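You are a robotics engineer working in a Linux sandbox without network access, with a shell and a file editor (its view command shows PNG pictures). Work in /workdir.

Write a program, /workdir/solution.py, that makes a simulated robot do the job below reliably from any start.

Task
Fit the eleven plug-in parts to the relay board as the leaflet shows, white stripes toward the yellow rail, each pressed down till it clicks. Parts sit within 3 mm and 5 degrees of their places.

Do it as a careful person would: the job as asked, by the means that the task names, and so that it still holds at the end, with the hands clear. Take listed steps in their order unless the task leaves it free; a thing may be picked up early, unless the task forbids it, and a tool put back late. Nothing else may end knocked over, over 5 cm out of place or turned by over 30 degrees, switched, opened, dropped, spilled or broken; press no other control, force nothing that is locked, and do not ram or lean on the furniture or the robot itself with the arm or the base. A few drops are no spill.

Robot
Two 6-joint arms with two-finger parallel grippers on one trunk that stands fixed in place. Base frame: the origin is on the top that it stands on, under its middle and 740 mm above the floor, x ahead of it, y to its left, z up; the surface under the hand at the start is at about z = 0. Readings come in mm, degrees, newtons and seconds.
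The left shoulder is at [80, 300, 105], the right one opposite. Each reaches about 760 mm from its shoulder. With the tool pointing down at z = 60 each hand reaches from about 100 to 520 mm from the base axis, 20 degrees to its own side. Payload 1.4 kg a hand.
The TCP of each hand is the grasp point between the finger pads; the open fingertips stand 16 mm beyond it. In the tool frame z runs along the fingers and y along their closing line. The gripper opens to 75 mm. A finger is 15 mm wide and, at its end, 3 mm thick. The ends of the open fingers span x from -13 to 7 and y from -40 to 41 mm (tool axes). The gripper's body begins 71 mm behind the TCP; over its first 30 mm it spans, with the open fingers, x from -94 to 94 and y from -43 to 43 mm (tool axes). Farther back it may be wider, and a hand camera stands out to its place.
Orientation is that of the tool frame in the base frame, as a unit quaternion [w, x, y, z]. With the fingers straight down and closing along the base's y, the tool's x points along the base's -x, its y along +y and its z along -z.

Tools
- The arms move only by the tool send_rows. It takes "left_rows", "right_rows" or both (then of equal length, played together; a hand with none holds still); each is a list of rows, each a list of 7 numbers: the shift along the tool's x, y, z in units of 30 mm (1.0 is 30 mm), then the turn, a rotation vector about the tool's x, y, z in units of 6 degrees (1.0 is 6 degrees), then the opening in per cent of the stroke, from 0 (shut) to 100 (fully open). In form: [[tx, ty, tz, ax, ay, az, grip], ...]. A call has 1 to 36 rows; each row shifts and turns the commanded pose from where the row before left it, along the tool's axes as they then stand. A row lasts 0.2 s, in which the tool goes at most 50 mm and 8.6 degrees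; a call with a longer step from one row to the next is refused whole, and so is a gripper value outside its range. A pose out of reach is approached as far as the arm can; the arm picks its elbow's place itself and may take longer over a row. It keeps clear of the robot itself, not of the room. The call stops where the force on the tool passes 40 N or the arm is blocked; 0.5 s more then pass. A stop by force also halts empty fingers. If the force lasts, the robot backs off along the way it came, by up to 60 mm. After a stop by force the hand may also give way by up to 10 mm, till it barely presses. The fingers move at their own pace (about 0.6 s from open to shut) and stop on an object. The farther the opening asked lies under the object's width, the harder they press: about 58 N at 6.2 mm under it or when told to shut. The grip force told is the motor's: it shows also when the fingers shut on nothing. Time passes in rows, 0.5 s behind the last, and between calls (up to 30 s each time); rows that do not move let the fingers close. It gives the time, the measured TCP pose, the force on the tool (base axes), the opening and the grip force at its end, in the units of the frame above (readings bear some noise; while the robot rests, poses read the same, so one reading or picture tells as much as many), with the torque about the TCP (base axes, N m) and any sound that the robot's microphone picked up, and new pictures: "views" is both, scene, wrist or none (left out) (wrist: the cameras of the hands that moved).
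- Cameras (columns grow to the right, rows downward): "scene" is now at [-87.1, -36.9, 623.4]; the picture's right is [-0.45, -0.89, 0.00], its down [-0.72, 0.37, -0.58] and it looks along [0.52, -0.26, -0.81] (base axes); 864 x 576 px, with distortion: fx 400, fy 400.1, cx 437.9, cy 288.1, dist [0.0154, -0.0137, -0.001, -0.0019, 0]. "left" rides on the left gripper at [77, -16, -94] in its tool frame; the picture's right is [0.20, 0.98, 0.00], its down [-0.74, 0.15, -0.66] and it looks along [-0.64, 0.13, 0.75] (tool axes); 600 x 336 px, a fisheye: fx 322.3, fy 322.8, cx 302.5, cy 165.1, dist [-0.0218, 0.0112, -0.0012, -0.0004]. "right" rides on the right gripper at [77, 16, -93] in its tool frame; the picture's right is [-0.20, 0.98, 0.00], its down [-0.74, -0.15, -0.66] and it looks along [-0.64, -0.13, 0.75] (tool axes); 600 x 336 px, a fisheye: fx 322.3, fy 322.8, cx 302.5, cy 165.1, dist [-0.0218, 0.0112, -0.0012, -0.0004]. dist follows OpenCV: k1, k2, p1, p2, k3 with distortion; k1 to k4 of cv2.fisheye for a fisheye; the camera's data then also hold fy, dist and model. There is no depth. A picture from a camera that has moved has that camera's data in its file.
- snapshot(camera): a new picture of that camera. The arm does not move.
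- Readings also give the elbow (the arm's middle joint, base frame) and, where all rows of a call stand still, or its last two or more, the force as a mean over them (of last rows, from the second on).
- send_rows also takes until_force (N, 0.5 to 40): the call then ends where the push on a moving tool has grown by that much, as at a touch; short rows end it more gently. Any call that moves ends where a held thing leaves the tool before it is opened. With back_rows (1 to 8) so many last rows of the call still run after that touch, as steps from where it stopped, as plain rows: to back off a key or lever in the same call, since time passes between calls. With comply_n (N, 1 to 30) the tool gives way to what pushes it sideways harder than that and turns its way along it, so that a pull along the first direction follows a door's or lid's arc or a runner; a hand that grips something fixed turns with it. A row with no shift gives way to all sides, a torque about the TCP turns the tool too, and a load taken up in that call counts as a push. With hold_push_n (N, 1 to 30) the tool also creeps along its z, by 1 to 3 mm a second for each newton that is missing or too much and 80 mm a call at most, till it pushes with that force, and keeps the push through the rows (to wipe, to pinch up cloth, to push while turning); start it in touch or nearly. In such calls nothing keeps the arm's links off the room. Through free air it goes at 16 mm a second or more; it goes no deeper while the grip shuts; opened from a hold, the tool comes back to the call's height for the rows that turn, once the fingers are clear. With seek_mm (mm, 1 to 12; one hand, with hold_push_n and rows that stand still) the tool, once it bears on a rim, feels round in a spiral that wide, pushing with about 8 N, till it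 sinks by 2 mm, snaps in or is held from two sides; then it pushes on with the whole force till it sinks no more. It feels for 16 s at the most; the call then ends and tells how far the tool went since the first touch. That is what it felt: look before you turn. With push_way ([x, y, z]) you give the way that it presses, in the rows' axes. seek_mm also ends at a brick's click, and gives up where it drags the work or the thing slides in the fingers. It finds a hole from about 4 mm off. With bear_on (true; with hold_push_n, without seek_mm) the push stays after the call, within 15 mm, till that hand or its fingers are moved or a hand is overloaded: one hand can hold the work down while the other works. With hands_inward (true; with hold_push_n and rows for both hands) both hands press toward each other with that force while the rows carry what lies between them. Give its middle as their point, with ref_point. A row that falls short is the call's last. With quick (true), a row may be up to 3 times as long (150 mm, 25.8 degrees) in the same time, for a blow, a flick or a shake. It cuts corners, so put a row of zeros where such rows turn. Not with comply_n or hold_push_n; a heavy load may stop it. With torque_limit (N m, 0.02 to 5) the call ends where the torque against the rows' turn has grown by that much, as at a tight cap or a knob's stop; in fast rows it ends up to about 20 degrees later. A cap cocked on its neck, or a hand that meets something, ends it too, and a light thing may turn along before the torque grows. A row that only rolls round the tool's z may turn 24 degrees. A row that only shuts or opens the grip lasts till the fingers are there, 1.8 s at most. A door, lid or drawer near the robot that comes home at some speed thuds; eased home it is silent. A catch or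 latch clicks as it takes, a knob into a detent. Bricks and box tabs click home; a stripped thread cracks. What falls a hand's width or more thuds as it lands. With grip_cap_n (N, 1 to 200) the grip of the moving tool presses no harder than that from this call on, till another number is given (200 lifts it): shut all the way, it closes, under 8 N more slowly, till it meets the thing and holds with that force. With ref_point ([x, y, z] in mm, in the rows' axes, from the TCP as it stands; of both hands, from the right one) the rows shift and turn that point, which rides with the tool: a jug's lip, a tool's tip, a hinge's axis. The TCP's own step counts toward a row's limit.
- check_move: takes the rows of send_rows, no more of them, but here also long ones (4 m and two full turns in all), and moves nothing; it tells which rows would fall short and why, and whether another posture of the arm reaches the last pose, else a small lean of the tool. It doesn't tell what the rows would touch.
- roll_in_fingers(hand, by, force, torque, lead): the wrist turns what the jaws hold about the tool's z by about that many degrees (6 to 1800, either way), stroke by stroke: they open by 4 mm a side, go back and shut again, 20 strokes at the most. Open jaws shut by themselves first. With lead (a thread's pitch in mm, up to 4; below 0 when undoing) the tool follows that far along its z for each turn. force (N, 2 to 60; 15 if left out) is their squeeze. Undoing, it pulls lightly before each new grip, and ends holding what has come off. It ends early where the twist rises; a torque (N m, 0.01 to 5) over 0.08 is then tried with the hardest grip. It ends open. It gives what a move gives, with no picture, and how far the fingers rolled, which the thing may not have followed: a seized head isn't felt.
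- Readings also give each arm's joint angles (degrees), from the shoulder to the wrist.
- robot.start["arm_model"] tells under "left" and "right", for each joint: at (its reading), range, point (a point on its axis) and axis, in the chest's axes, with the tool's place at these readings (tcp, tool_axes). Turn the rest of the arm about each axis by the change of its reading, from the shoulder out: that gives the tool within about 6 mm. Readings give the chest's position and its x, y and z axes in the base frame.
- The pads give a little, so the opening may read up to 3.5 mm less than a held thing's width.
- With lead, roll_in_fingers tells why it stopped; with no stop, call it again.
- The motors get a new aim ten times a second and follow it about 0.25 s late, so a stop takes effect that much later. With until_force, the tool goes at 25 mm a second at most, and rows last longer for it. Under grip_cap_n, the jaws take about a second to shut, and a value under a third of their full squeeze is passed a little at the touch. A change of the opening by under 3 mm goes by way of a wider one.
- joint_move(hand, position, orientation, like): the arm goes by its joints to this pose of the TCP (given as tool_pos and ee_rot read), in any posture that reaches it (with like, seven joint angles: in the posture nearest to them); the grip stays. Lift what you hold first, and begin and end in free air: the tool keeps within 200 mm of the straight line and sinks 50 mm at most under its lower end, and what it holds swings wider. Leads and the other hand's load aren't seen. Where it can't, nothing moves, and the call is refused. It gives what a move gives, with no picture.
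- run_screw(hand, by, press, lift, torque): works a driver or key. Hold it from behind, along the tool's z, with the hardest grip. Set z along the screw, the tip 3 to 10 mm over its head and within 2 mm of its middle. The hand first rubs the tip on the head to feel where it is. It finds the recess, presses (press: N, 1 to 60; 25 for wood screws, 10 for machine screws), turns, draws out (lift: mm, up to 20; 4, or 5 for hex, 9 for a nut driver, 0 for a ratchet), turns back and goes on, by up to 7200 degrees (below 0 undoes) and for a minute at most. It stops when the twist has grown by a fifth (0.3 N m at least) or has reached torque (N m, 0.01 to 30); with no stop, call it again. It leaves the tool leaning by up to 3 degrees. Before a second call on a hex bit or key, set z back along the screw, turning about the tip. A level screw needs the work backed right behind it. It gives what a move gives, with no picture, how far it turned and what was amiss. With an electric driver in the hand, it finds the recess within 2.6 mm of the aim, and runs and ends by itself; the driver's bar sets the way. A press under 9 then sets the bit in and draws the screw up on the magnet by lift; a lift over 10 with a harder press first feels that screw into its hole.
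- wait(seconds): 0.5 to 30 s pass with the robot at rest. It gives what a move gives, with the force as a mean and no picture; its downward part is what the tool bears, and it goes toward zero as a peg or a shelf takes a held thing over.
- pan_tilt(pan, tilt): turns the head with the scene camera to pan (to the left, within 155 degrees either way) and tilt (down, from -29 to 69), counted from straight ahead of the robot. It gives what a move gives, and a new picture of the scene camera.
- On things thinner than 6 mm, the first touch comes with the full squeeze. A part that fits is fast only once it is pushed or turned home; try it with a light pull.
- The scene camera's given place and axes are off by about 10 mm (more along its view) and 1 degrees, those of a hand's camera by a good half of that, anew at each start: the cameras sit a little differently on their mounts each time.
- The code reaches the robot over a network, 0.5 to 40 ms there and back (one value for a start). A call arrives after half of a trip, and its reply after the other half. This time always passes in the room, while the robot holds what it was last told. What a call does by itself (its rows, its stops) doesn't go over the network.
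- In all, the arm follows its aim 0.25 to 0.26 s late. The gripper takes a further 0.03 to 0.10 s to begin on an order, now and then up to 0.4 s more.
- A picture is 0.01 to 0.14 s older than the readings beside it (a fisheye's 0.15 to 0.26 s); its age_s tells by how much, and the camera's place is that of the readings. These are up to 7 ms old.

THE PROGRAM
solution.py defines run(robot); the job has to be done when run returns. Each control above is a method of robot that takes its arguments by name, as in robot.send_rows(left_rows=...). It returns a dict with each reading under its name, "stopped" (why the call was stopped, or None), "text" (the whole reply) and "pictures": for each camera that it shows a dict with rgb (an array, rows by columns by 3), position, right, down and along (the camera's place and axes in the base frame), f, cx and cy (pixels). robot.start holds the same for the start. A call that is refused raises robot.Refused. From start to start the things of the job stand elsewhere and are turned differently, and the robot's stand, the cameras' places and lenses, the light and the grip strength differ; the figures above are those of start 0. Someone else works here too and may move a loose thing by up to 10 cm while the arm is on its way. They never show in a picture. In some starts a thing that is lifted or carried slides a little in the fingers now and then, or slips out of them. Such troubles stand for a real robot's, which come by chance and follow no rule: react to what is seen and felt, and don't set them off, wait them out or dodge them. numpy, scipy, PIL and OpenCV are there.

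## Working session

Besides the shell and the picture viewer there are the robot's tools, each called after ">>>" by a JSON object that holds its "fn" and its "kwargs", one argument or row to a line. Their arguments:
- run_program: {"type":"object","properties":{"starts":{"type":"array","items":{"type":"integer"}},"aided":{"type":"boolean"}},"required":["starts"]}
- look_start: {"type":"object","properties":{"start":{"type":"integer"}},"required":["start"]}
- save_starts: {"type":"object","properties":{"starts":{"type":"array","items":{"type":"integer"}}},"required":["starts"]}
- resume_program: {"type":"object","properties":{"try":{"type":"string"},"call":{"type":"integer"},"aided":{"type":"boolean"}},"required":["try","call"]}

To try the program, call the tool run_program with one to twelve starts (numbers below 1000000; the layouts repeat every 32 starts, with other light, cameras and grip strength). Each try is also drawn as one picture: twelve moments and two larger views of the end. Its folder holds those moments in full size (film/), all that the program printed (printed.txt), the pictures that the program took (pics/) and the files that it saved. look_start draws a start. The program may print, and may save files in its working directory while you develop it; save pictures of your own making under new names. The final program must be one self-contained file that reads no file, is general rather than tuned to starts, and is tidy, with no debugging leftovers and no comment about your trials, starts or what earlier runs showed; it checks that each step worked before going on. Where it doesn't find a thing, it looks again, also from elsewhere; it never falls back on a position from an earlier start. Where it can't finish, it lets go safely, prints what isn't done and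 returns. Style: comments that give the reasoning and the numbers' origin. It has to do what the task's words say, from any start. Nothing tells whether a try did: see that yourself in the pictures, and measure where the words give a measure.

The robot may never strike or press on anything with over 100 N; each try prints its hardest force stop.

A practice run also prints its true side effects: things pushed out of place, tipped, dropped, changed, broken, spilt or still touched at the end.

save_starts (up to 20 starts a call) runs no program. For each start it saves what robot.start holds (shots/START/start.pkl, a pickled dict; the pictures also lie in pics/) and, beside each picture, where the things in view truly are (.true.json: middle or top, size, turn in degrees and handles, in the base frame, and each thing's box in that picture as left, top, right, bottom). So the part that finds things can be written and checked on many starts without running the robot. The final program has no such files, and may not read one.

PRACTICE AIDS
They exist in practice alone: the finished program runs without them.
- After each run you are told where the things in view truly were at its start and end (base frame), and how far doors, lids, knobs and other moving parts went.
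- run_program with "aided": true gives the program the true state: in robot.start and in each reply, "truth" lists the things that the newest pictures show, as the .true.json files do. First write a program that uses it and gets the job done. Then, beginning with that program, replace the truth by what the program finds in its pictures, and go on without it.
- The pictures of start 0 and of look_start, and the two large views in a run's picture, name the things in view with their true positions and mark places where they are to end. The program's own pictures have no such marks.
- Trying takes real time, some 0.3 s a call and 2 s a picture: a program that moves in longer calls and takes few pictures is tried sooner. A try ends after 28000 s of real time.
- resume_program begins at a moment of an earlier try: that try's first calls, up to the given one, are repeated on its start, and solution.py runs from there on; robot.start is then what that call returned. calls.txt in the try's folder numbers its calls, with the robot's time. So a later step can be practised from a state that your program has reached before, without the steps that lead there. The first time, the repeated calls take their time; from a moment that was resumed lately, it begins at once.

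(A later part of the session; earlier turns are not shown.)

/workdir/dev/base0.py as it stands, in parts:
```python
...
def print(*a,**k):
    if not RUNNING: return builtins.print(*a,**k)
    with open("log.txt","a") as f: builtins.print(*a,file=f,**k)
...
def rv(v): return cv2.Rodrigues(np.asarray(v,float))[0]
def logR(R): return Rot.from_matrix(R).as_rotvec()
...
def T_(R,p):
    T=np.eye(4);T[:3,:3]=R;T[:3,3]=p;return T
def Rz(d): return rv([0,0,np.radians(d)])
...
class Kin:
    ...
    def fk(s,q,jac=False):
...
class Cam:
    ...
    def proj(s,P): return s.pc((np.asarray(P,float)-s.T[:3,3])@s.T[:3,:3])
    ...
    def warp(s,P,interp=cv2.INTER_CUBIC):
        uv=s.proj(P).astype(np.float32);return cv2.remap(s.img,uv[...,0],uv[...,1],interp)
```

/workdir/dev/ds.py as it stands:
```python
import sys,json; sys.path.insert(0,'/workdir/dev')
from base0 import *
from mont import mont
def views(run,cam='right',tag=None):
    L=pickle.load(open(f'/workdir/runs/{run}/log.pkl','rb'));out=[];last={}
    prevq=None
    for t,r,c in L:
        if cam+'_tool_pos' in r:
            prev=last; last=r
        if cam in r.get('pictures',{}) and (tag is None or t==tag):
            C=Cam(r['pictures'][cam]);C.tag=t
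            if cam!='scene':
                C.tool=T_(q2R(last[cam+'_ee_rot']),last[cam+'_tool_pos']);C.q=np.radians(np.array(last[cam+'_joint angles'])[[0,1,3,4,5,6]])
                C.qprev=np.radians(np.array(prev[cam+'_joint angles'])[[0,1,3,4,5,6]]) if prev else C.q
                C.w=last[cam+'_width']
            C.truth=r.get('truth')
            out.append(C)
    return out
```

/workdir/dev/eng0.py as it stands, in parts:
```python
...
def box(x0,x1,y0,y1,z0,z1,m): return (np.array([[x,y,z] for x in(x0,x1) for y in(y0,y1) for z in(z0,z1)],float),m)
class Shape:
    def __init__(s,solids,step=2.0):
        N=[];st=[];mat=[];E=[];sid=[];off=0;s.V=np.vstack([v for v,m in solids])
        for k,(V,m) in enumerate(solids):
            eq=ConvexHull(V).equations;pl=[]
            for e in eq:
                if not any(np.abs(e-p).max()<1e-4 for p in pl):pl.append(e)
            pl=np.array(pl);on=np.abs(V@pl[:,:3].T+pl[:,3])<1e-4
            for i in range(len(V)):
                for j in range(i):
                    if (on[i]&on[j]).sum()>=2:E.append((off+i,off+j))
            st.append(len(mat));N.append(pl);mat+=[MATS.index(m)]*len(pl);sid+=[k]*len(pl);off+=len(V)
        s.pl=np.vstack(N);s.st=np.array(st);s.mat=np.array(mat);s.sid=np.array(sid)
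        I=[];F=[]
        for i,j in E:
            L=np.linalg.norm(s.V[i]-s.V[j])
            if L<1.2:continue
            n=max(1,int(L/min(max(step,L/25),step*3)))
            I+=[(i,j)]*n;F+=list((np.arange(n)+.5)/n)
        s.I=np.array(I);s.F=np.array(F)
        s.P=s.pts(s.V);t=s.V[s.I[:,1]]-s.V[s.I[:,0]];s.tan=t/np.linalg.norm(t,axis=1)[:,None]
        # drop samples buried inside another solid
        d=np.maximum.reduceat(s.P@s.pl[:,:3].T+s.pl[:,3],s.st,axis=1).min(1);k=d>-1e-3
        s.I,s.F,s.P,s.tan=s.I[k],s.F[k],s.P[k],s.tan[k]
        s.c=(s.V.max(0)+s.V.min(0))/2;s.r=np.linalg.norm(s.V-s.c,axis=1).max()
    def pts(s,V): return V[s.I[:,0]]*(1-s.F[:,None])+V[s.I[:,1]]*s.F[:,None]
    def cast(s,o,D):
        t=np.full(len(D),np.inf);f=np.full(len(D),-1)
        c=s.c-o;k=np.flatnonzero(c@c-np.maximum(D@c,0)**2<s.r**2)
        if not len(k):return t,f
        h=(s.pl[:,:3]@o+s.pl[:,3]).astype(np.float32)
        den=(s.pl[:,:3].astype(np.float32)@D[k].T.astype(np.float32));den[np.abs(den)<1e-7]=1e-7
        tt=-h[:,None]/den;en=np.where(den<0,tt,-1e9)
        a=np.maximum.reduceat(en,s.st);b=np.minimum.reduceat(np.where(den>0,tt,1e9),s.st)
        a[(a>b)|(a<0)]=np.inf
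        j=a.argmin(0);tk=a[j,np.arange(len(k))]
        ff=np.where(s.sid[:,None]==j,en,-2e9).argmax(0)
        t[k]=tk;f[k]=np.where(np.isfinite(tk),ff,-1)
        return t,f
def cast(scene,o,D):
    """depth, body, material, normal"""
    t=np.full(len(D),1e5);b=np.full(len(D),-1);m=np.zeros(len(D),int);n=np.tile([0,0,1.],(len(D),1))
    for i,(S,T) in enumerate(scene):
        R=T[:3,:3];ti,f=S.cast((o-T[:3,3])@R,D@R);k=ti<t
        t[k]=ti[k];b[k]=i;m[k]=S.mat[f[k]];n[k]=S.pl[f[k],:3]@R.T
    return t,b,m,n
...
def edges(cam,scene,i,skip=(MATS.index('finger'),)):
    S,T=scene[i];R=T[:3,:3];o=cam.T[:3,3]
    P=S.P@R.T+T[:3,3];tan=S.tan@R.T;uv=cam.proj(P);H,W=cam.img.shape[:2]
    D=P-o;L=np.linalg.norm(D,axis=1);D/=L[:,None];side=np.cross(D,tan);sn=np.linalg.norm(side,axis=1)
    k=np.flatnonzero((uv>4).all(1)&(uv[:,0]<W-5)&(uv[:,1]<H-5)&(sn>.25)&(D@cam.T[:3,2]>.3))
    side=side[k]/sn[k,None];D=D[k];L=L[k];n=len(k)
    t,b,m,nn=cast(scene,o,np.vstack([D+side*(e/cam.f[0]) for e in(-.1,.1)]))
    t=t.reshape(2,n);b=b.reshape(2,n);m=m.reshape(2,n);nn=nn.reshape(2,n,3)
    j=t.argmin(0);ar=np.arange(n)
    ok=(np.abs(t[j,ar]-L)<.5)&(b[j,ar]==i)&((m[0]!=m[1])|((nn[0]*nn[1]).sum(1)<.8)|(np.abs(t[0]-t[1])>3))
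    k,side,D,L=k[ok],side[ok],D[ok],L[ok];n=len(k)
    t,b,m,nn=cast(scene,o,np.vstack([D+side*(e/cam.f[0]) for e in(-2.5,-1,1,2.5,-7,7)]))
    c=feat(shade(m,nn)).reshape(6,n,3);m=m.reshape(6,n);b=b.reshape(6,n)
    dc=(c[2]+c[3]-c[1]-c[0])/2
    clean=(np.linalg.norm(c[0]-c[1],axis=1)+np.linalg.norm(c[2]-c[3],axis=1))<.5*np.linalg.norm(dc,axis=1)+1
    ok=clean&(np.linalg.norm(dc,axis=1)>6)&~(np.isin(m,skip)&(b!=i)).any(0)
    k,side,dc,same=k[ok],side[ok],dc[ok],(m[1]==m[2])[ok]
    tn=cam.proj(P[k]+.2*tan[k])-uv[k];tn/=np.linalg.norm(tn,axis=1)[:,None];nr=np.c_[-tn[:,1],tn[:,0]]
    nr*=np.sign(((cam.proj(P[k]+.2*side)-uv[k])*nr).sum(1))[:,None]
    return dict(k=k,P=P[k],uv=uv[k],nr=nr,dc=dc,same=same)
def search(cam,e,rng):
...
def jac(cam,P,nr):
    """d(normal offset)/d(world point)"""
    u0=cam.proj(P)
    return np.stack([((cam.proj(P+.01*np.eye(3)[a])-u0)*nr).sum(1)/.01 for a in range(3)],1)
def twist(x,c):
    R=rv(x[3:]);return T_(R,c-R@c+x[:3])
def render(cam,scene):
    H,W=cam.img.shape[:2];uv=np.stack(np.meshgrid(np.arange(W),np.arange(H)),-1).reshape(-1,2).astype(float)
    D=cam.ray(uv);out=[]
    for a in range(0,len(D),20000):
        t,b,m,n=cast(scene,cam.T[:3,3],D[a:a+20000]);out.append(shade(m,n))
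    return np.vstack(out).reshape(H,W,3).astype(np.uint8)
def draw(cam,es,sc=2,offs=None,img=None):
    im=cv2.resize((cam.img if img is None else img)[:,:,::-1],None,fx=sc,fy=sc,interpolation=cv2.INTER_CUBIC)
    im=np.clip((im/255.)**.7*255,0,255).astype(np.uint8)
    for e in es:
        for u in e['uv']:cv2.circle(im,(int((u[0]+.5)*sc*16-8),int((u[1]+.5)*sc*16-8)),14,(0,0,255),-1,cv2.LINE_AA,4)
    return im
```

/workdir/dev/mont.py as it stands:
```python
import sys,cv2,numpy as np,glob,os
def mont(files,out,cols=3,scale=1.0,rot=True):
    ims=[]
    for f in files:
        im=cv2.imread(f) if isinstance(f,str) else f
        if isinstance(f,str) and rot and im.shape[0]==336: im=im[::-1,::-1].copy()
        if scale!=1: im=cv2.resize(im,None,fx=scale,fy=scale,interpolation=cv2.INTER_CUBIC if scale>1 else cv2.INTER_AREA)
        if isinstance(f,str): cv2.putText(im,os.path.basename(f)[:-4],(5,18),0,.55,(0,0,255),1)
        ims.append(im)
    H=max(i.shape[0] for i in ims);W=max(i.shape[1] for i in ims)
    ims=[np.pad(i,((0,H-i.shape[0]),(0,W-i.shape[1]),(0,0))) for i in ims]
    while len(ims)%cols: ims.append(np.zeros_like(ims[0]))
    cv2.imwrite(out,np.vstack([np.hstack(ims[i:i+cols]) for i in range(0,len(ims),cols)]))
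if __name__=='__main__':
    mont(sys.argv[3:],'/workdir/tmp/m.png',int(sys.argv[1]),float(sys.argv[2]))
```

```bash
cd /workdir; cat > dev/ba_board.py <<'E'
import sys; sys.path.insert(0,'/workdir/dev')
from ds import *
from eng0 import *
SOCK=['K1','K2','K3','K4','F1','F2','U1','BZ','X1','X2','X3']
G=dict(pcbx=130,pcby0=-78,pcby1=80,pcbz=12,ry0=-88,rz=17,by1=90,bz=17,rx=130,
 K1x=-92,K2x=-36,K3x=20,K4x=76,Ky=52,Kw=14,Kd=17,Kz=27,Kt=2.,Kf=20,
 F1x=-88,F2x=-28,Fy=-3,Fw=18,Fd=7,Fz=25,Ft=2.,Ff=20,
 U1x=42,Uy=-1,Uw=25,Ud=16,Uz=27,Ut=2.,Uf=20,BZx=106,By=-3,Bw=14,Bd=17,Bz=27,Bt=2.,Bf=20,
 X1x=-88,X2x=-22,X3x=46,Xy=-52,X1w=10,X2w=18,X3w=13,Xd=6.5,Xz=19,Xt=1.5,px=145,py0=-92,py1=92)
def solids(g):
    s=[box(-g['pcbx'],g['pcbx'],g['pcby0'],g['pcby1'],g['pcbz']-1.6,g['pcbz'],'pcb'),
       box(-g['rx'],g['rx'],g['ry0'],g['pcby0'],4,g['rz'],'rail'),box(-g['rx'],g['rx'],g['pcby1'],g['by1'],4,g['bz'],'steel'),
       box(-g['px'],g['px'],g['py0'],g['py1'],0,4,'steel')]
    for n in SOCK:
        c=n[0];x=g[n+'x'];y=g[c+'y'];w=g.get(n+'w',g.get(c+'w'));d=g[c+'d'];z=g[c+'z'];t=g[c+'t'];z0=g['pcbz']
        m={'K':'black','F':'black','U':'beige','B':'beige','X':'header'}[c]
        s+=[box(x-w,x+w,y-d,y-d+t,z0,z,m),box(x-w,x+w,y+d-t,y+d,z0,z,m),box(x-w,x-w+t,y-d+t,y+d-t,z0,z,m),box(x+w-t,x+w,y-d+t,y+d-t,z0,z,m)]
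        if c!='X':s.append(box(x-w+t,x+w-t,y-d+t,y+d-t,z0,g[c+'f'],m))
    return s
def finger(sg,grow=0):
    g=grow
    def sec(z,x0,x1,t):return [[x,sg*y,z] for x in(x0-g,x1+g) for y in(-g,t+g)]
    return Shape([(np.array(sec(14+g,-4,7,2.5)+sec(-21,-18,8,6.5)),'finger'),(np.array(sec(-21,-18,8,6.5)+sec(-61,-60,9,22)+sec(-72,-70,9,22)),'finger')])
FM={s:finger(s,4) for s in(-1,1)}
def fingers(C,X): 
    Tt=C.T@np.linalg.inv(X)
    return [(FM[s],Tt@T_(np.eye(3),[0,s*C.w/2,0])) for s in(-1,1)]
if __name__=='__main__':
    V=views('005_start0',tag='board')+views('006_start0',tag='board')
    B=T_(Rz(-90),[340,-300,0])
    X=np.linalg.inv(V[0].tool)@V[0].T
    for C in V: C.T0=C.T.copy();C.T=np.linalg.inv(B)@C.T;C.Tp=C.T.copy()
    keys=list(G);g0=dict(G)
    for it,rng in enumerate((16,12,8,6,4,4,3,3,2,2,2,2)):
        S=Shape(solids(G));V0=S.V
        dP=[]
        for k in keys:
            g=dict(G);g[k]+=1;dP.append(S.pts(np.vstack([v for v,m in solids(g)]))-S.P)
        dP=np.array(dP);ng=len(keys);n=ng+6*len(V);A=np.zeros((n,n));bb=np.zeros(n);st=[]
        for i,C in enumerate(V):
            sc=[(S,np.eye(4))]+fingers(C,X)
            for rep in range(3 if it<4 else 1):
                e=edges(C,sc,0);off,w=search(C,e,rng);Jp=jac(C,e['P'],e['nr'])
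                Jc=-np.c_[Jp,np.cross(e['P']-C.T[:3,3],Jp)]
                x=np.zeros(6)
                for _ in range(8):
                    r=off-Jc@x;ww=w/(1+(r/(.25*rng))**2)**2
                    x=np.linalg.solve(Jc.T@(Jc*ww[:,None])+np.diag([.05]*3+[500]*3),Jc.T@(ww*off))
                if it<4 and rep<2: C.T=twist(x,C.T[:3,3])@C.T;sc=[(S,np.eye(4))]+fingers(C,X)
            J=np.c_[np.einsum('gnk,nk->ng',dP[:,e['k']],Jp),Jc]
            idx=np.r_[np.arange(ng),ng+6*i+np.arange(6)]
            A[np.ix_(idx,idx)]+=J.T@(J*ww[:,None]);bb[idx]+=J.T@(ww*off)
            A[idx[-6:],idx[-6:]]+=1e-3
            st.append((len(off),(w*(np.abs(r)<1)).sum()/len(off),np.sqrt((ww*r*r).sum()/ww.sum())));C.e=e
        for j,k in enumerate(keys):
            lam=1e6 if (it<2 or k in('pcbx','Xy')) else 3.
            A[j,j]+=lam
        x=np.linalg.solve(A,bb)
        for j,k in enumerate(keys):G[k]+=x[j]
        for i,C in enumerate(V):C.T=twist(x[ng+6*i:ng+6*i+6],C.T[:3,3])@C.T
        st=np.array(st);print(it,rng,st.mean(0),'worst',np.sort(st[:,1])[:4])
    print({k:round(float(v),2) for k,v in G.items()})
    pickle.dump((G,[(C.T,C.T0,C.tool,C.q,C.qprev,s) for C,s in zip(V,st)]),open('tmp/ba.pkl','wb'))
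    mont([draw(V[i],[V[i].e],1.6) for i in(3,6,8,19)],'tmp/m.png',2)
E
time python3 dev/ba_board.py
```

```text
0 16 [890.16   0.21   1.89] worst [0.03 0.06 0.08 0.09]
1 12 [868.71   0.25   1.43] worst [0.07 0.08 0.12 0.13]
2 8 [869.58   0.26   1.  ] worst [0.08 0.09 0.13 0.13]
3 6 [845.07   0.34   0.7 ] worst [0.08 0.1  0.12 0.13]
4 4 [836.87   0.4    0.45] worst [0.07 0.11 0.12 0.13]
5 4 [842.49   0.44   0.41] worst [0.06 0.11 0.12 0.14]
6 3 [877.35   0.47   0.33] worst [0.09 0.11 0.13 0.13]
7 3 [893.95   0.49   0.31] worst [0.09 0.11 0.13 0.14]
8 2 [897.09   0.49   0.23] worst [0.09 0.11 0.13 0.14]
9 2 [904.02   0.5    0.23] worst [0.09 0.11 0.13 0.13]
10 2 [900.8    0.5    0.22] worst [0.09 0.12 0.13 0.13]
11 2 [905.2    0.5    0.22] worst [0.09 0.13 0.14 0.14]
{'pcbx': 130.0, 'pcby0': -77.94, 'pcby1': 84.91, 'pcbz': 14.99, 'ry0': -88.25, 'rz': 15.99, 'by1': 95.56, 'bz': 14.99, 'rx': 130.37, 'K1x': -87.61, 'K2x': -35.33, 'K3x': 16.86, 'K4x': 69.21, 'Ky': 51.79, 'Kw': 13.3, 'Kd': 16.52, 'Kz': 30.87, 'Kt': 1.7, 'Kf': 22.5, 'F1x': -87.72, 'F2x': -29.09, 'Fy': -2.41, 'Fw': 17.5, 'Fd': 7.16, 'Fz': 30.63, 'Ft': 2.81, 'Ff': 24.27, 'U1x': 37.92, 'Uy': -2.31, 'Uw': 23.62, 'Ud': 15.8, 'Uz': 31.13, 'Ut': 3.26, 'Uf': 24.0, 'BZx': 102.89, 'By': -3.51, 'Bw': 13.79, 'Bd': 18.21, 'Bz': 31.2, 'Bt': 3.57, 'Bf': 23.83, 'X1x': -88.37, 'X2x': -24.43, 'X3x': 42.28, 'Xy': -52.0, 'X1w': 10.51, 'X2w': 18.34, 'X3w': 12.85, 'Xd': 5.52, 'Xz': 23.05, 'Xt': 1.88, 'px': 148.75, 'py0': -90.73, 'py1': 92.52}
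real	3m52.511s
user	6m4.735s
sys	0m31.348s
```

View /workdir/tmp/m.png

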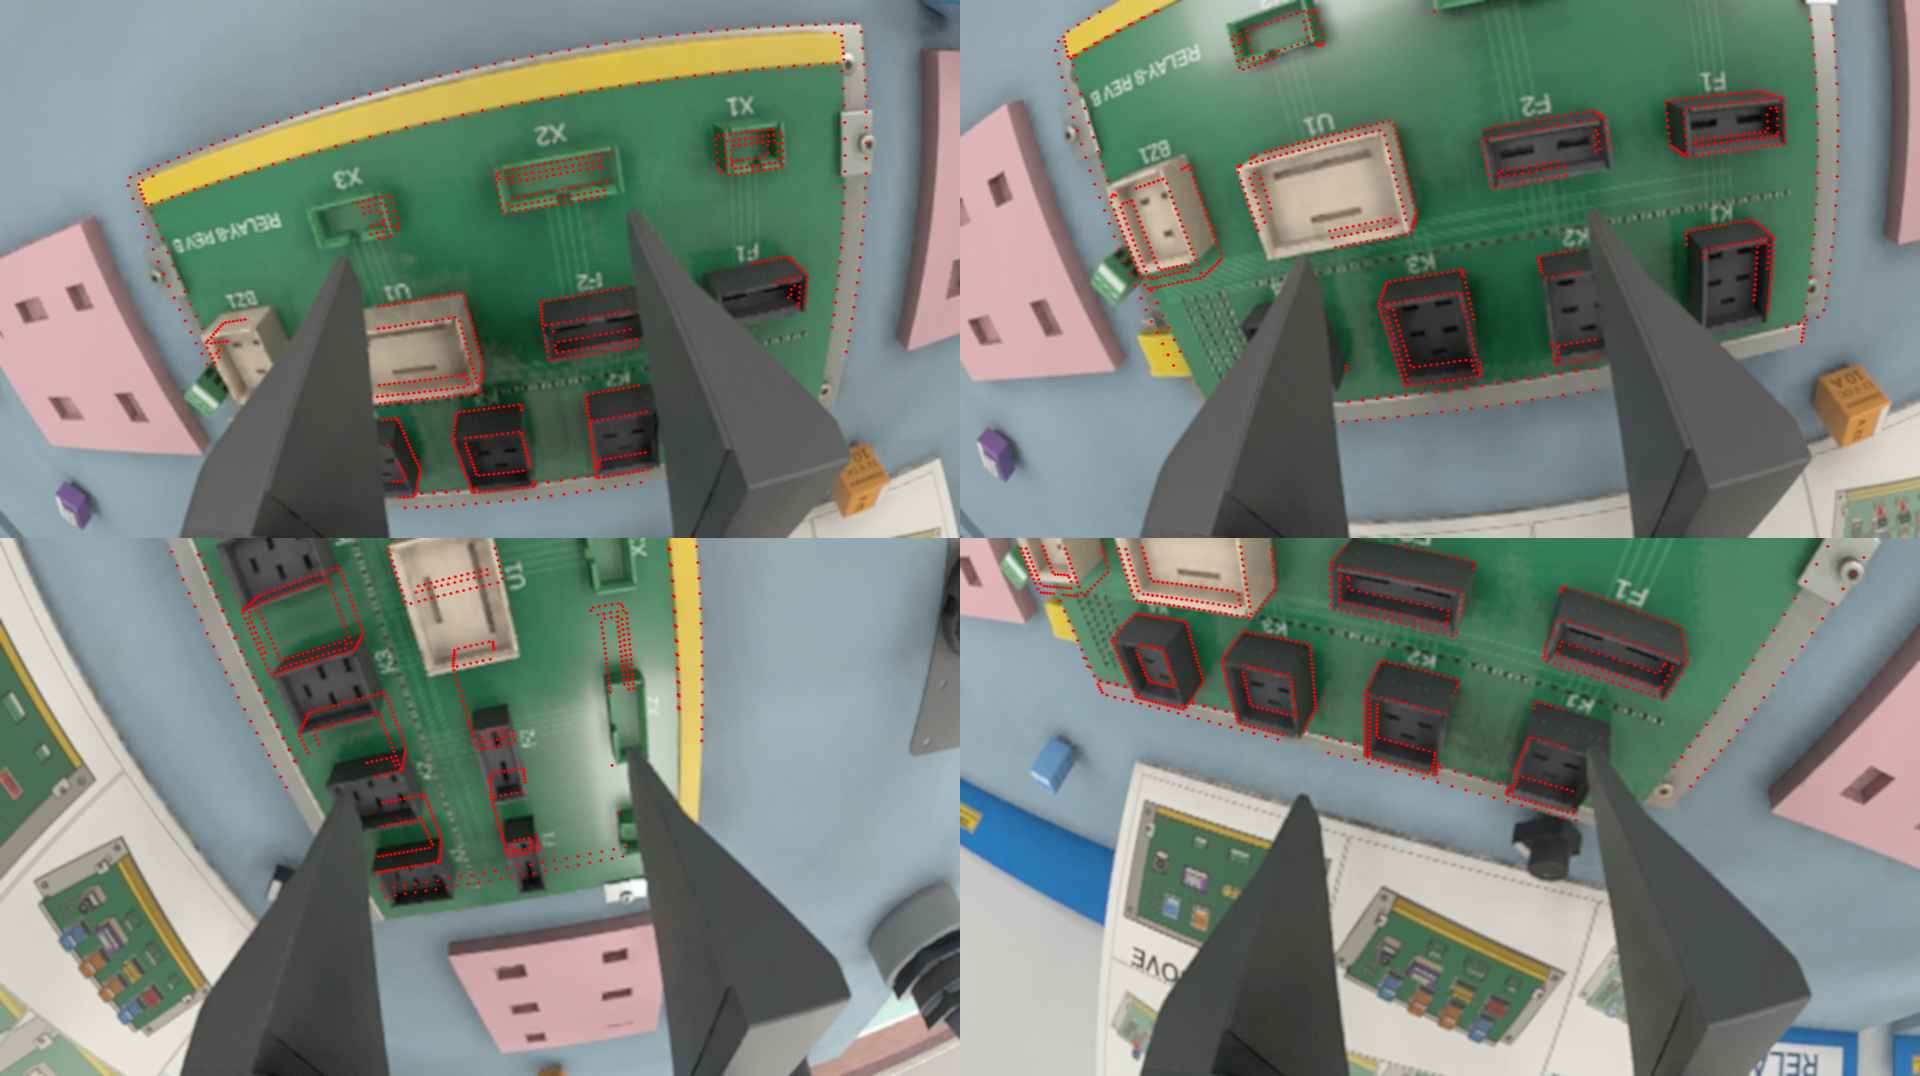

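```bash
cd /workdir; python3 - <<'E'
import re
s=open('dev/eng0.py').read()
a=s.index('    def cast(s,o,D):');b=s.index('def cast(scene')
s=s[:a]+'''    def cast(s,o,D):
        t=np.full(len(D),np.inf);f=np.full(len(D),-1)
        c=s.sc-o;r,k=np.nonzero(np.maximum(D@c.T,0)**2>(c*c).sum(1)-s.sr**2)
        if not len(k):return t,f
        h=(s.pl[:,:3]@o+s.pl[:,3]);Dr=D[r];a=np.zeros(len(k));b=np.full(len(k),np.inf);ff=np.full(len(k),-1)
        for p in s.pad.T:
            p=p[k];den=np.einsum('ij,ij->i',s.pl[p,:3],Dr)+1e-12;tt=-h[p]/den
            en=(den<0)&(tt>a);a=np.where(en,tt,a);ff=np.where(en,p,ff);b=np.where((den>0)&(tt<b),tt,b)
        ok=np.flatnonzero((a<b)&(ff>=0));ok=ok[np.argsort(-a[ok])]
        t[r[ok]]=a[ok];f[r[ok]]=ff[ok]
        return t,f
'''+s[b:]
s=s.replace("        s.c=(s.V.max(0)","""        K=max(map(len,N));s.pad=np.array([a+np.minimum(np.arange(K),len(p)-1) for a,p in zip(st,N)])
        s.sc=np.array([(v.max(0)+v.min(0))/2 for v,m in solids]);s.sr=np.array([np.linalg.norm(v-c,axis=1).max()+.1 for (v,m),c in zip(solids,s.sc)])
        s.c=(s.V.max(0)""")
s=s.replace("    side=side[k]/sn[k,None];D=D[k];L=L[k];n=len(k)\n","    k=k[cast(scene,o,D[k])[0]>L[k]-.5]\n    side=side[k]/sn[k,None];D=D[k];L=L[k];n=len(k)\n")
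open('dev/eng0.py','w').write(s)
E
cat > dev/kfit.py <<'E'
import sys; sys.path.insert(0,'/workdir/dev')
from ds import *
from scipy.optimize import least_squares
def se3(x): return T_(rv(np.radians(x[3:])),x[:3])
def levers(k,q):
    F,J,P=k.fk(q,True);A=J[3:].T
    # point masses: elbow, wrist, gripper
    pts=[(P[2],1.3,2),(P[3],1.0,3),(P[4],.5,4),((F@[-40,0,-110,1])[:3],.9,6)]
    tau=np.zeros(6)
    for p,m,n in pts:
        for i in range(min(n,6)): tau[i]+=A[i]@np.cross(p-P[i],[0,0,-9.81*m])/1000
    return tau
def fit(k,obs,B0,X0,use,verbose=True):
    tau=np.array([levers(k,o[1]) for o in obs]);sg=np.array([np.sign(o[1]-o[2]) for o in obs])
    def model(x,q,t,s):
        dq=x[12:18]+x[18:24]*t+x[24:30]*s+x[30:36]*np.tanh(t/.1)+x[36:42]*(q-k.at)
        return np.linalg.inv(B0@se3(x[:6]))@k.fk(q+np.radians(dq))@X0@se3(x[6:12])
    sig=np.r_[[20,20,3,.01,.01,5],[6]*3,[1]*3,[3]*6,[1 if 'g' in use else 1e-4]*6,[1 if 'b' in use else 1e-4]*6,[1 if 's' in use else 1e-4]*6,[1 if 'k' in use else 1e-4]*6]
    def res(x,pr=True):
        r=[]
        for o,t,s in zip(obs,tau,sg):
            M=model(x,o[1],t,s);r.append(np.r_[(M[:3,3]-o[0][:3,3])/.7,np.degrees(logR(M[:3,:3]@o[0][:3,:3].T))/.2])
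        return np.r_[np.ravel(r),x/sig] if pr else np.array(r)*[.7,.7,.7,.2,.2,.2]
    x=least_squares(res,np.zeros(42),loss='soft_l1',x_scale=sig,max_nfev=30).x
    r=res(x,False)
    if verbose:
        print(use,'med',np.median(np.abs(r),0)*1.48,'rms',r.std(0))
        for n,v in zip(('B','X','off','grav','back','sgn','gain'),x.reshape(7,6)):
            if np.abs(v).max()>.002:print('   ',n,v)
    return x,model,r
if __name__=='__main__':
    G,D=pickle.load(open('tmp/ba.pkl','rb'));d=pickle.load(open('shots/0/start.pkl','rb'))
    k=Kin(d['arm_model']['right'],np.array(d['chest position']))
    print(np.sort([s[-1][1] for s in D]))
    obs=[(T,q,qp) for T,T0,tl,q,qp,s in D if s[1]>.5];X0=np.linalg.inv(D[0][2])@D[0][1];B0=T_(Rz(-90),[340,-300,0])
    for use in sys.argv[1:]:
        x,model,r=fit(k,obs,B0,X0,use)
    pickle.dump([model(x,q,levers(k,q),np.sign(q-qp)) for T,T0,tl,q,qp,s in D],open('tmp/init.pkl','wb'))
E
export OMP_NUM_THREADS=1 OPENBLAS_NUM_THREADS=1; time python3 dev/kfit.py - g gb gbs gbsk gb
```

```text
[0.09 0.13 0.14 0.14 0.16 0.17 0.17 0.17 0.18 0.2  0.23 0.23 0.24 0.26 0.27 0.29 0.49 0.49 0.5  0.51 0.51 0.54 0.54 0.56 0.57 0.57 0.58 0.59 0.59 0.59 0.6  0.61 0.61 0.61 0.61 0.62 0.63 0.64 0.64
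 0.65 0.65 0.65 0.66 0.66 0.67 0.69 0.69 0.7  0.7  0.7  0.71 0.72 0.72 0.73 0.76]
- med [1.23 2.02 1.32 0.17 0.14 0.25] rms [1.36 1.89 1.3  0.21 0.15 0.16]
    B [-0.16 -2.61  3.29 -0.    0.   -0.02]
    X [-0.88 -6.78 -7.04  0.64 -0.21  0.03]
    off [-0.01  1.75 -1.74  0.18  0.07  1.3 ]
g med [1.08 2.14 1.18 0.12 0.16 0.23] rms [1.29 1.82 1.39 0.14 0.14 0.16]
    B [-0.1  -2.36  1.68 -0.    0.   -0.  ]
    X [-0.66 -7.82 -5.84  0.78 -0.07  0.14]
    off [-0.01  1.55 -3.95  0.14  0.26  1.3 ]
    grav [0.   0.03 0.35 0.33 0.02 0.1 ]
gb med [0.79 1.91 1.06 0.12 0.12 0.08] rms [1.13 1.82 1.24 0.17 0.14 0.09]
    B [-0.07 -1.39  2.84 -0.   -0.   -0.07]
    X [-0.82 -8.26 -5.5   0.75 -0.12  0.11]
    off [ 0.02  1.72 -5.38  0.6   0.21  1.37]
    grav [-0.    0.04  0.48  0.05 -0.01 -0.02]
    back [-0.11  0.05  0.22  0.08 -0.03 -0.05]
gbs med [0.83 2.01 1.11 0.13 0.12 0.08] rms [1.15 1.78 1.24 0.17 0.14 0.09]
    B [-0.06 -1.38  3.05 -0.   -0.   -0.06]
    X [-0.82 -8.24 -5.44  0.75 -0.14  0.09]
    off [ 0.02  1.5  -5.28  0.67  0.18  1.35]
    grav [-0.    0.04  0.51 -0.3  -0.23 -0.01]
    back [-0.1   0.05  0.23  0.08 -0.02 -0.05]
    sgn [ 0.    0.15 -0.3   0.12  0.05 -0.13]
gbsk med [0.66 0.57 1.15 0.22 0.11 0.12] rms [0.82 0.68 0.91 0.21 0.15 0.16]
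    B [-1.84 -1.24  1.07 -0.    0.    0.23]
    X [ -0.33 -10.17  -3.71   0.91  -0.1    0.06]
    off [-0.29 -0.65 -5.24  0.85  0.22  1.15]
    grav [ 0.    0.33  0.29  0.6  -0.11  0.06]
    back [-0.14 -0.03 -0.02  0.01 -0.01 -0.08]
    sgn [-0.   -0.07 -0.3   0.07  0.54  0.68]
    gain [ 0.53 -0.78  3.07  1.79  1.86  0.2 ]
gb med [0.79 1.91 1.06 0.12 0.12 0.08] rms [1.13 1.82 1.24 0.17 0.14 0.09]
    B [-0.07 -1.39  2.84 -0.   -0.   -0.07]
    X [-0.82 -8.26 -5.5   0.75 -0.12  0.11]
    off [ 0.02  1.72 -5.38  0.6   0.21  1.37]
    grav [-0.    0.04  0.48  0.05 -0.01 -0.02]
    back [-0.11  0.05  0.22  0.08 -0.03 -0.05]
real	0m45.379s
user	0m44.775s
sys	0m0.114s
```

```bash
cd /workdir; export OMP_NUM_THREADS=1 OPENBLAS_NUM_THREADS=1; python3 - <<'E'
s=open('dev/ba_board.py').read()
s=s.replace("    keys=list(G);g0=dict(G)\n","    G.update(pickle.load(open('tmp/ba.pkl','rb'))[0])\n    for C,T in zip(V,pickle.load(open('tmp/init.pkl','rb'))):C.T=T\n    keys=list(G);g0=dict(G)\n").replace("(16,12,8,6,4,4,3,3,2,2,2,2)","(8,5,4,3,3,2,2)").replace("it<4","it<2")
open('dev/ba_board.py','w').write(s)
E
time python3 dev/ba_board.py; cat > /tmp/a.py <<'E'
import sys; sys.path.insert(0,'/workdir/dev')
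from ba_board import *
G,D=pickle.load(open('tmp/ba.pkl','rb'))
V=views('005_start0',tag='board')+views('006_start0',tag='board');X=np.linalg.inv(V[0].tool)@V[0].T
S=Shape(solids(G))
r=.2
u,v=np.meshgrid(np.arange(-160,160,r),np.arange(105,-105,-r))
D0=np.tile([0,0,-1.],(1,1))
Z=np.zeros_like(u)
for vv,m in solids(G):
    lo,hi=vv.min(0),vv.max(0);k=(u>=lo[0])&(u<=hi[0])&(v>=lo[1])&(v<=hi[1]);Z[k]=np.maximum(Z[k],hi[2])
P=np.stack([u,v,Z],-1);acc=np.zeros(P.shape);ws=np.zeros(u.shape)
for C,d in zip(V,D):
    if d[-1][1]<.45:continue
    C.T=d[0];uv=C.proj(P);Ps=P[::5,::5].reshape(-1,3);dd=Ps-C.T[:3,3];L=np.linalg.norm(dd,axis=1);dd/=L[:,None]
    t=cast([(S,np.eye(4))]+fingers(C,X),C.T[:3,3],dd)[0]
    w=((t>L-1)*(-dd[:,2])**6/L**4).reshape(P[::5,::5].shape[:2]);w=cv2.resize(w,u.shape[::-1])*((uv>2).all(-1)&(uv[...,0]<597)&(uv[...,1]<333))
    acc+=C.warp(P)*w[...,None];ws+=w
im=np.clip((acc/(ws[...,None]+1e-30)/255)**.7*255,0,255).astype(np.uint8)[:,:,::-1].copy()
for a in range(-150,160,10): cv2.putText(im,str(a),(int((a+160)/r)-10,12),0,.4,(0,0,255)); cv2.line(im,(int((a+160)/r),14),(int((a+160)/r),22),(0,0,255))
for a in range(-100,105,10): cv2.putText(im,str(a),(12,int((105-a)/r)+4),0,.4,(0,0,255)); cv2.line(im,(0,int((105-a)/r)),(10,int((105-a)/r)),(0,0,255))
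cv2.imwrite('tmp/m.png',im)
E
python3 /tmp/a.py
```

```text
0 8 [920.89   0.58   0.55] worst [0.23 0.27 0.28 0.32]
1 5 [920.31   0.59   0.39] worst [0.22 0.29 0.32 0.35]
2 4 [920.24   0.58   0.34] worst [0.22 0.29 0.31 0.34]
3 3 [918.51   0.59   0.28] worst [0.22 0.28 0.32 0.34]
4 3 [920.13   0.59   0.28] worst [0.23 0.28 0.33 0.34]
5 2 [923.2    0.59   0.22] worst [0.22 0.28 0.33 0.34]
6 2 [929.36   0.59   0.22] worst [0.22 0.28 0.31 0.34]
{'pcbx': 130.0, 'pcby0': -77.66, 'pcby1': 85.27, 'pcbz': 16.27, 'ry0': -87.84, 'rz': 16.59, 'by1': 95.88, 'bz': 16.27, 'rx': 130.48, 'K1x': -87.7, 'K2x': -35.45, 'K3x': 16.75, 'K4x': 69.03, 'Ky': 52.01, 'Kw': 13.31, 'Kd': 16.52, 'Kz': 32.14, 'Kt': 1.7, 'Kf': 23.85, 'F1x': -87.76, 'F2x': -29.2, 'Fy': -2.23, 'Fw': 17.49, 'Fd': 7.13, 'Fz': 31.91, 'Ft': 2.8, 'Ff': 25.51, 'U1x': 37.7, 'Uy': -2.17, 'Uw': 23.58, 'Ud': 15.77, 'Uz': 32.45, 'Ut': 3.25, 'Uf': 25.24, 'BZx': 102.54, 'By': -3.36, 'Bw': 13.74, 'Bd': 18.26, 'Bz': 32.53, 'Bt': 3.58, 'Bf': 25.2, 'X1x': -88.22, 'X2x': -24.75, 'X3x': 41.76, 'Xy': -52.0, 'X1w': 10.6, 'X2w': 18.37, 'X3w': 12.81, 'Xd': 5.17, 'Xz': 25.23, 'Xt': 1.98, 'px': 150.09, 'py0': -90.42, 'py1': 92.93}
real	0m30.341s
user	0m29.836s
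sys	0m0.399s
```

View /workdir/tmp/m.png

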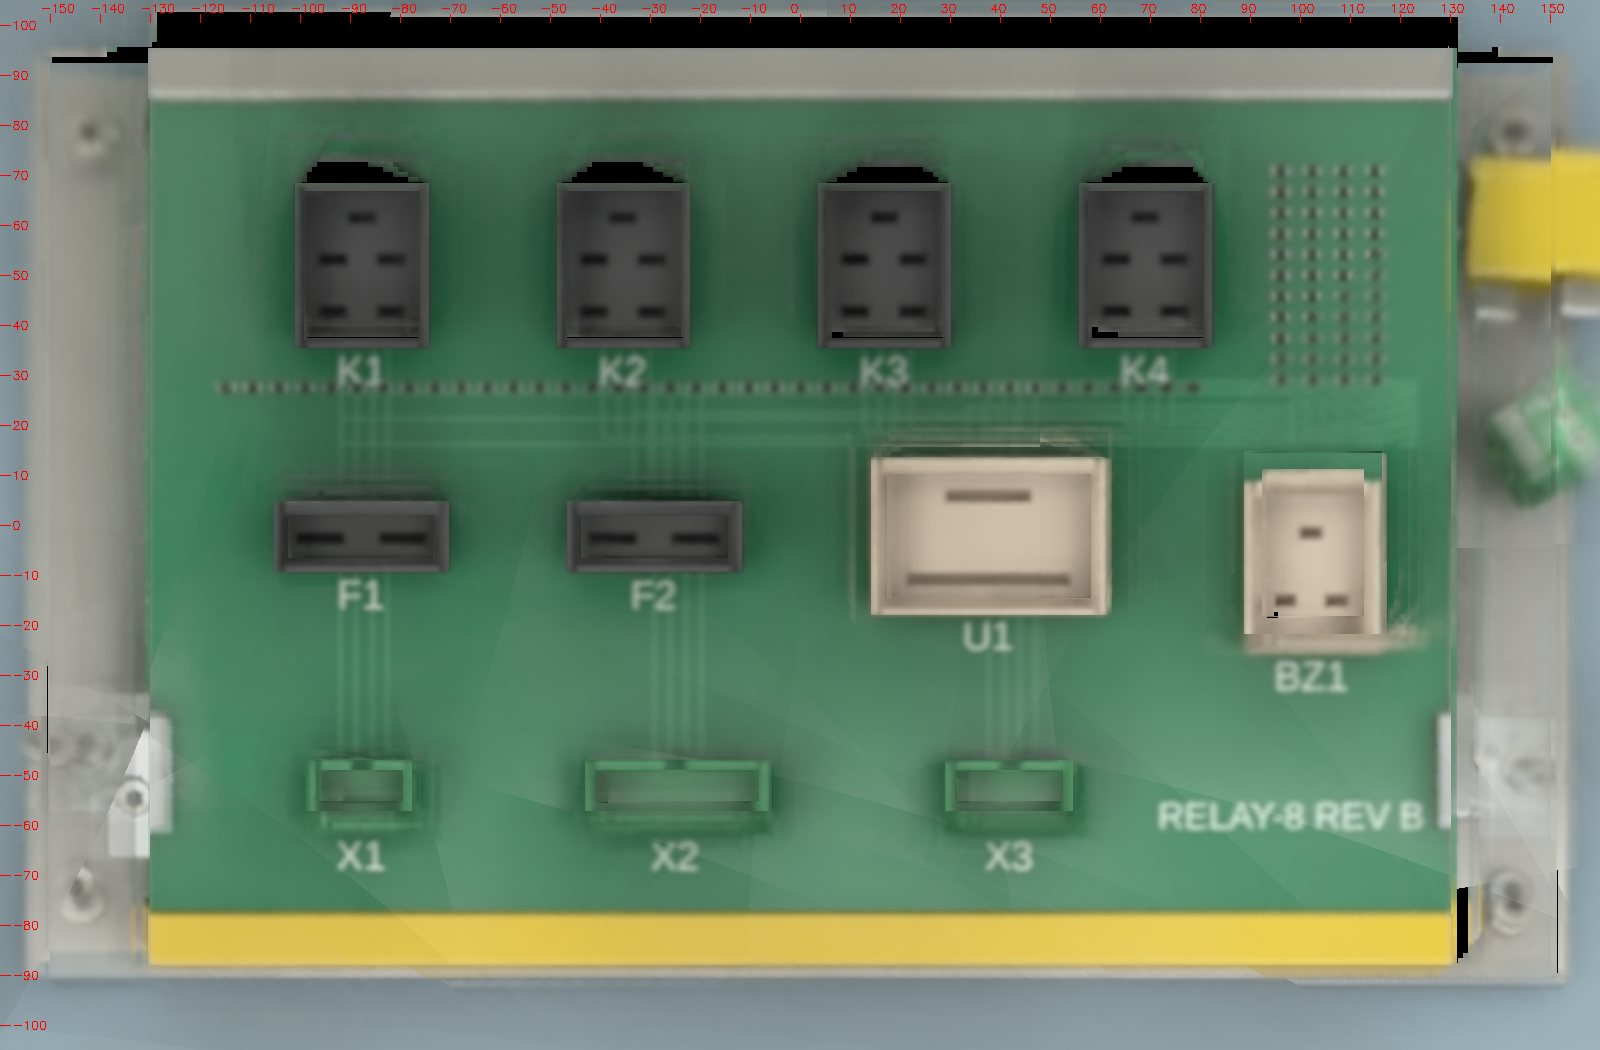

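```bash
cd /workdir; export OMP_NUM_THREADS=1 OPENBLAS_NUM_THREADS=1; cat > dev/ba2.py <<'E'
import sys; sys.path.insert(0,'/workdir/dev')
from ba_board import *
G=dict(pcbx=124.5,pcby0=-78,pcby1=78,pcbz=15.6,ry0=-88,rz=16.5,by1=88,bz=16.5,rx=125,
 K1x=-84,K2x=-34,K3x=16,K4x=66,Ky=46,Kw=12.8,Kd=15.8,Kz=30.8,Kt=2.,Kf=22.8,
 F1x=-84,F2x=-28,Fy=-6,Fw=16.8,Fd=6.8,Fz=30.6,Ft=2.5,Ff=24.4,
 U1x=36,Uy=-6,Uw=22.6,Ud=15.1,Uz=31,Ut=2.5,Uf=24.2,BZx=98,By=-11.5,Bw=13.1,Bd=16.5,Bz=31,Bt=2.5,Bf=24.2,
 X1x=-84,X2x=-24,X3x=40,Xy=-55,X1w=10.1,X2w=17.6,X3w=12.3,Xd=6.5,Xz=24,Xt=2,px=144,py0=-90,py1=90,pz=4,
 Ks1=9,Ks2=1,Ks3=-9,Ksx=5.5,Ksw=2.7,Fsx=8,Fsw=4.5,Us1=8,Us2=-8,Uw1=8,Uw2=15.5,Bs1=6.5,Bs2=-6.5,Bsx=5,Bsw=2.2)
def solids(g):
    s=[box(-g['pcbx'],g['pcbx'],g['pcby0'],g['pcby1'],g['pcbz']-1.6,g['pcbz'],'pcb'),
       box(-g['rx'],g['rx'],g['ry0'],g['pcby0'],g['pz'],g['rz'],'rail'),box(-g['rx'],g['rx'],g['pcby1'],g['by1'],g['pz'],g['bz'],'steel'),
       box(-g['px'],g['px'],g['py0'],g['py1'],0,g['pz'],'steel')]
    for n in SOCK:
        c=n[0];x=g[n+'x'];y=g[c+'y'];w=g.get(n+'w',g.get(c+'w'));d=g[c+'d'];z=g[c+'z'];t=g[c+'t'];z0=g['pcbz']
        m={'K':'black','F':'black','U':'beige','B':'beige','X':'header'}[c]
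        for sg in(-1,1):
            s.append((np.array([[x+a*(w-i),y+sg*(d-i),h] for a in(-1,1) for i,h in((0,z0),(0,z),(t,z-3),(t,z0))]),m))
            s.append((np.array([[x+sg*(w-i),y+a*(d-i),h] for a in(-1,1) for i,h in((0,z0),(0,z),(t,z-3),(t,z0))]),m))
        if c=='X':continue
        f=g[c+'f'];s.append(box(x-w+t,x+w-t,y-d+t,y+d-t,z0,f,m))
        sl={'K':[(0,g['Ks1'],g['Ksw'])]+[(a*g['Ksx'],g[b],g['Ksw']) for a in(-1,1) for b in('Ks2','Ks3')],'F':[(a*g['Fsx'],0,g['Fsw']) for a in(-1,1)],
            'U':[(0,g['Us1'],g['Uw1']),(0,g['Us2'],g['Uw2'])],'B':[(0,g['Bs1'],g['Bsw'])]+[(a*g['Bsx'],g['Bs2'],g['Bsw']) for a in(-1,1)]}[c]
        s+=[box(x+a-l,x+a+l,y+b-.9,y+b+.9,f-1,f+.05,'hole') for a,b,l in sl]
    return s
def ba(V,G,solids,fixed,rngs,X,free_from=1,step=2.):
    keys=list(G)
    for it,rng in enumerate(rngs):
        S=Shape(solids(G),step)
        dP=[]
        for k in keys:
            g=dict(G);g[k]+=1;dP.append(S.pts(np.vstack([v for v,m in solids(g)]))-S.P)
        dP=np.array(dP);ng=len(keys);n=ng+6*len(V);A=np.zeros((n,n));bb=np.zeros(n);st=[]
        for i,C in enumerate(V):
            sc=[(S,np.eye(4))]+fingers(C,X)
            e=edges(C,sc,0);off,w=search(C,e,rng);Jp=jac(C,e['P'],e['nr'])
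            Jc=-np.c_[Jp,np.cross(e['P']-C.T[:3,3],Jp)]
            x=np.zeros(6)
            for _ in range(8):
                r=off-Jc@x;ww=w/(1+(r/(.25*rng+.2))**2)**2
                x=np.linalg.solve(Jc.T@(Jc*ww[:,None])+np.diag([.05]*3+[500]*3),Jc.T@(ww*off))
            J=np.c_[np.einsum('gnk,nk->ng',dP[:,e['k']],Jp),Jc]
            idx=np.r_[np.arange(ng),ng+6*i+np.arange(6)]
            A[np.ix_(idx,idx)]+=J.T@(J*ww[:,None]);bb[idx]+=J.T@(ww*off)
            A[idx[-6:],idx[-6:]]+=1e-3
            st.append((len(off),(w*(np.abs(r)<1)).sum()/len(off),np.sqrt((ww*r*r).sum()/ww.sum())));C.e=e
        for j,k in enumerate(keys): A[j,j]+=1e6 if (it<free_from or k in fixed) else 3.
        x=np.linalg.solve(A,bb)
        for j,k in enumerate(keys):G[k]+=x[j]
        for i,C in enumerate(V):C.T=twist(x[ng+6*i:ng+6*i+6],C.T[:3,3])@C.T
        st=np.array(st);print(it,rng,st.mean(0),'worst',np.sort(st[:,1])[:4])
    print({k:round(float(v),2) for k,v in G.items()})
    return st
if __name__=='__main__':
    V=views('005_start0',tag='board')+views('006_start0',tag='board');X=np.linalg.inv(V[0].tool)@V[0].T
    for C,d in zip(V,pickle.load(open('tmp/ba.pkl','rb'))[1]):
        C.T0=C.T;C.T=d[0].copy();C.T[:3,3]=(C.T[:3,3]-[0,3.8,0])*.957
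    st=ba(V,G,solids,('K1x','K4x','Ky','pcbz'),(5,4,4,3,3,2,2,2,2),X)
    pickle.dump((G,[(C.T,C.T0,C.tool,C.q,C.qprev,s) for C,s in zip(V,st)]),open('tmp/ba2.pkl','wb'))
    mont([draw(V[i],[V[i].e],1.6) for i in(3,6)]+[draw(V[i],[],1.6,img=render(V[i],[(Shape(solids(G)),np.eye(4))])) for i in(3,6)],'tmp/m.png',2)
E
time python3 dev/ba2.py; sed -i 's/tmp\/ba.pkl/tmp\/ba2.pkl/; s/if s\[1\]>.5/if s[1]>.35/' dev/kfit.py; python3 dev/kfit.py - g gb gbs gbsk
```

```text
0 5 [1007.8     0.59    0.49] worst [0.18 0.26 0.26 0.3 ]
1 4 [1004.09    0.6     0.43] worst [0.26 0.29 0.44 0.45]
2 4 [939.82   0.66   0.33] worst [0.26 0.36 0.51 0.51]
3 3 [935.75   0.66   0.28] worst [0.27 0.48 0.52 0.52]
4 3 [934.31   0.66   0.28] worst [0.27 0.46 0.51 0.52]
5 2 [939.47   0.67   0.24] worst [0.28 0.48 0.51 0.51]
6 2 [940.27   0.66   0.24] worst [0.28 0.48 0.49 0.51]
7 2 [942.75   0.66   0.24] worst [0.28 0.48 0.49 0.51]
8 2 [943.71   0.66   0.24] worst [0.28 0.48 0.49 0.52]
{'pcbx': 124.54, 'pcby0': -78.13, 'pcby1': 77.88, 'pcbz': 15.6, 'ry0': -87.91, 'rz': 15.97, 'by1': 88.04, 'bz': 15.62, 'rx': 124.96, 'K1x': -84.0, 'K2x': -33.99, 'K3x': 16.01, 'K4x': 66.0, 'Ky': 46.0, 'Kw': 12.7, 'Kd': 15.75, 'Kz': 30.96, 'Kt': 1.89, 'Kf': 23.32, 'F1x': -84.04, 'F2x': -27.99, 'Fy': -5.95, 'Fw': 16.71, 'Fd': 6.74, 'Fz': 30.94, 'Ft': 1.92, 'Ff': 23.51, 'U1x': 36.01, 'Uy': -5.94, 'Uw': 22.46, 'Ud': 14.93, 'Uz': 31.68, 'Ut': 2.17, 'Uf': 23.32, 'BZx': 98.05, 'By': -11.95, 'Bw': 13.0, 'Bd': 16.46, 'Bz': 31.34, 'Bt': 2.24, 'Bf': 23.33, 'X1x': -84.09, 'X2x': -24.0, 'X3x': 40.04, 'Xy': -55.96, 'X1w': 9.96, 'X2w': 17.49, 'X3w': 12.45, 'Xd': 6.85, 'Xz': 24.63, 'Xt': 1.16, 'px': 146.71, 'py0': -90.02, 'py1': 90.22, 'pz': -0.6, 'Ks1': 8.87, 'Ks2': 0.94, 'Ks3': -8.93, 'Ksx': 5.51, 'Ksw': 2.63, 'Fsx': 8.01, 'Fsw':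 4.67, 'Us1': 7.95, 'Us2': -7.82, 'Uw1': 8.14, 'Uw2': 15.67, 'Bs1': 6.9, 'Bs2': -5.95, 'Bsx': 4.97, 'Bsw': 2.13}
[0.28 0.48 0.49 0.52 0.53 0.54 0.57 0.58 0.59 0.59 0.59 0.6  0.61 0.61 0.62 0.62 0.62 0.63 0.64 0.64 0.65 0.65 0.65 0.66 0.66 0.66 0.66 0.67 0.67 0.68 0.68 0.68 0.69 0.69 0.7  0.7  0.71 0.73 0.73
 0.73 0.74 0.74 0.75 0.75 0.76 0.76 0.76 0.77 0.77 0.77 0.77 0.8  0.8  0.8  0.81]
- med [0.79 0.46 0.59 0.21 0.12 0.18] rms [0.71 0.49 0.63 0.21 0.13 0.16]
    B [-0.37 -6.27 10.95 -0.    0.   -0.01]
    X [ 0.01 -4.25 -2.78  0.63 -0.1   0.06]
    off [-0.04 -0.26  0.17  0.19  0.13  1.29]
g med [0.67 0.36 0.36 0.13 0.13 0.19] rms [0.61 0.53 0.42 0.13 0.13 0.16]
    B [-0.34 -7.07 10.11 -0.    0.    0.01]
    X [ 0.03 -5.37 -1.84  0.64 -0.07  0.09]
    off [-0.04 -0.68  0.95  0.19  0.17  1.27]
    grav [-0.    0.04 -0.12  0.73  0.31  0.06]
gb med [0.42 0.27 0.43 0.13 0.12 0.08] rms [0.41 0.46 0.42 0.14 0.12 0.08]
    B [-0.36 -6.08 10.43 -0.    0.   -0.03]
    X [ 0.04 -5.2  -2.11  0.62 -0.05  0.1 ]
    off [-0.03 -0.38  0.3   0.26  0.17  1.31]
    grav [ 0.    0.03 -0.06  0.6   0.14 -0.17]
    back [-0.14 -0.03 -0.02 -0.03 -0.05 -0.05]
gbs med [0.4  0.28 0.4  0.13 0.11 0.07] rms [0.41 0.42 0.43 0.14 0.12 0.08]
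    B [-0.36 -6.02 10.34 -0.    0.   -0.03]
    X [ 0.03 -5.15 -2.19  0.63 -0.06  0.09]
    off [-0.03 -0.34  0.17  0.22  0.17  1.3 ]
    grav [ 0.    0.03 -0.04  0.43 -0.39 -0.05]
    back [-0.14 -0.03 -0.02 -0.03 -0.04 -0.05]
    sgn [-0.   -0.04  0.02  0.06  0.1  -0.55]
gbsk med [0.36 0.27 0.34 0.12 0.11 0.07] rms [0.4  0.41 0.42 0.13 0.12 0.08]
    B [-0.71 -6.12 10.96 -0.    0.    0.04]
    X [ 0.   -5.42 -2.07  0.68 -0.08  0.08]
    off [-0.09 -0.65  0.04  0.38  0.17  1.31]
    grav [-0.    0.06 -0.05  0.22 -0.03 -0.03]
    back [-0.16 -0.03 -0.02 -0.03 -0.04 -0.06]
    sgn [-0.   -0.07  0.    0.08  0.35 -0.37]
    gain [ 0.13 -0.19  0.12 -0.28  1.1  -0.  ]
real	0m30.223s
user	0m29.528s
sys	0m0.570s
```

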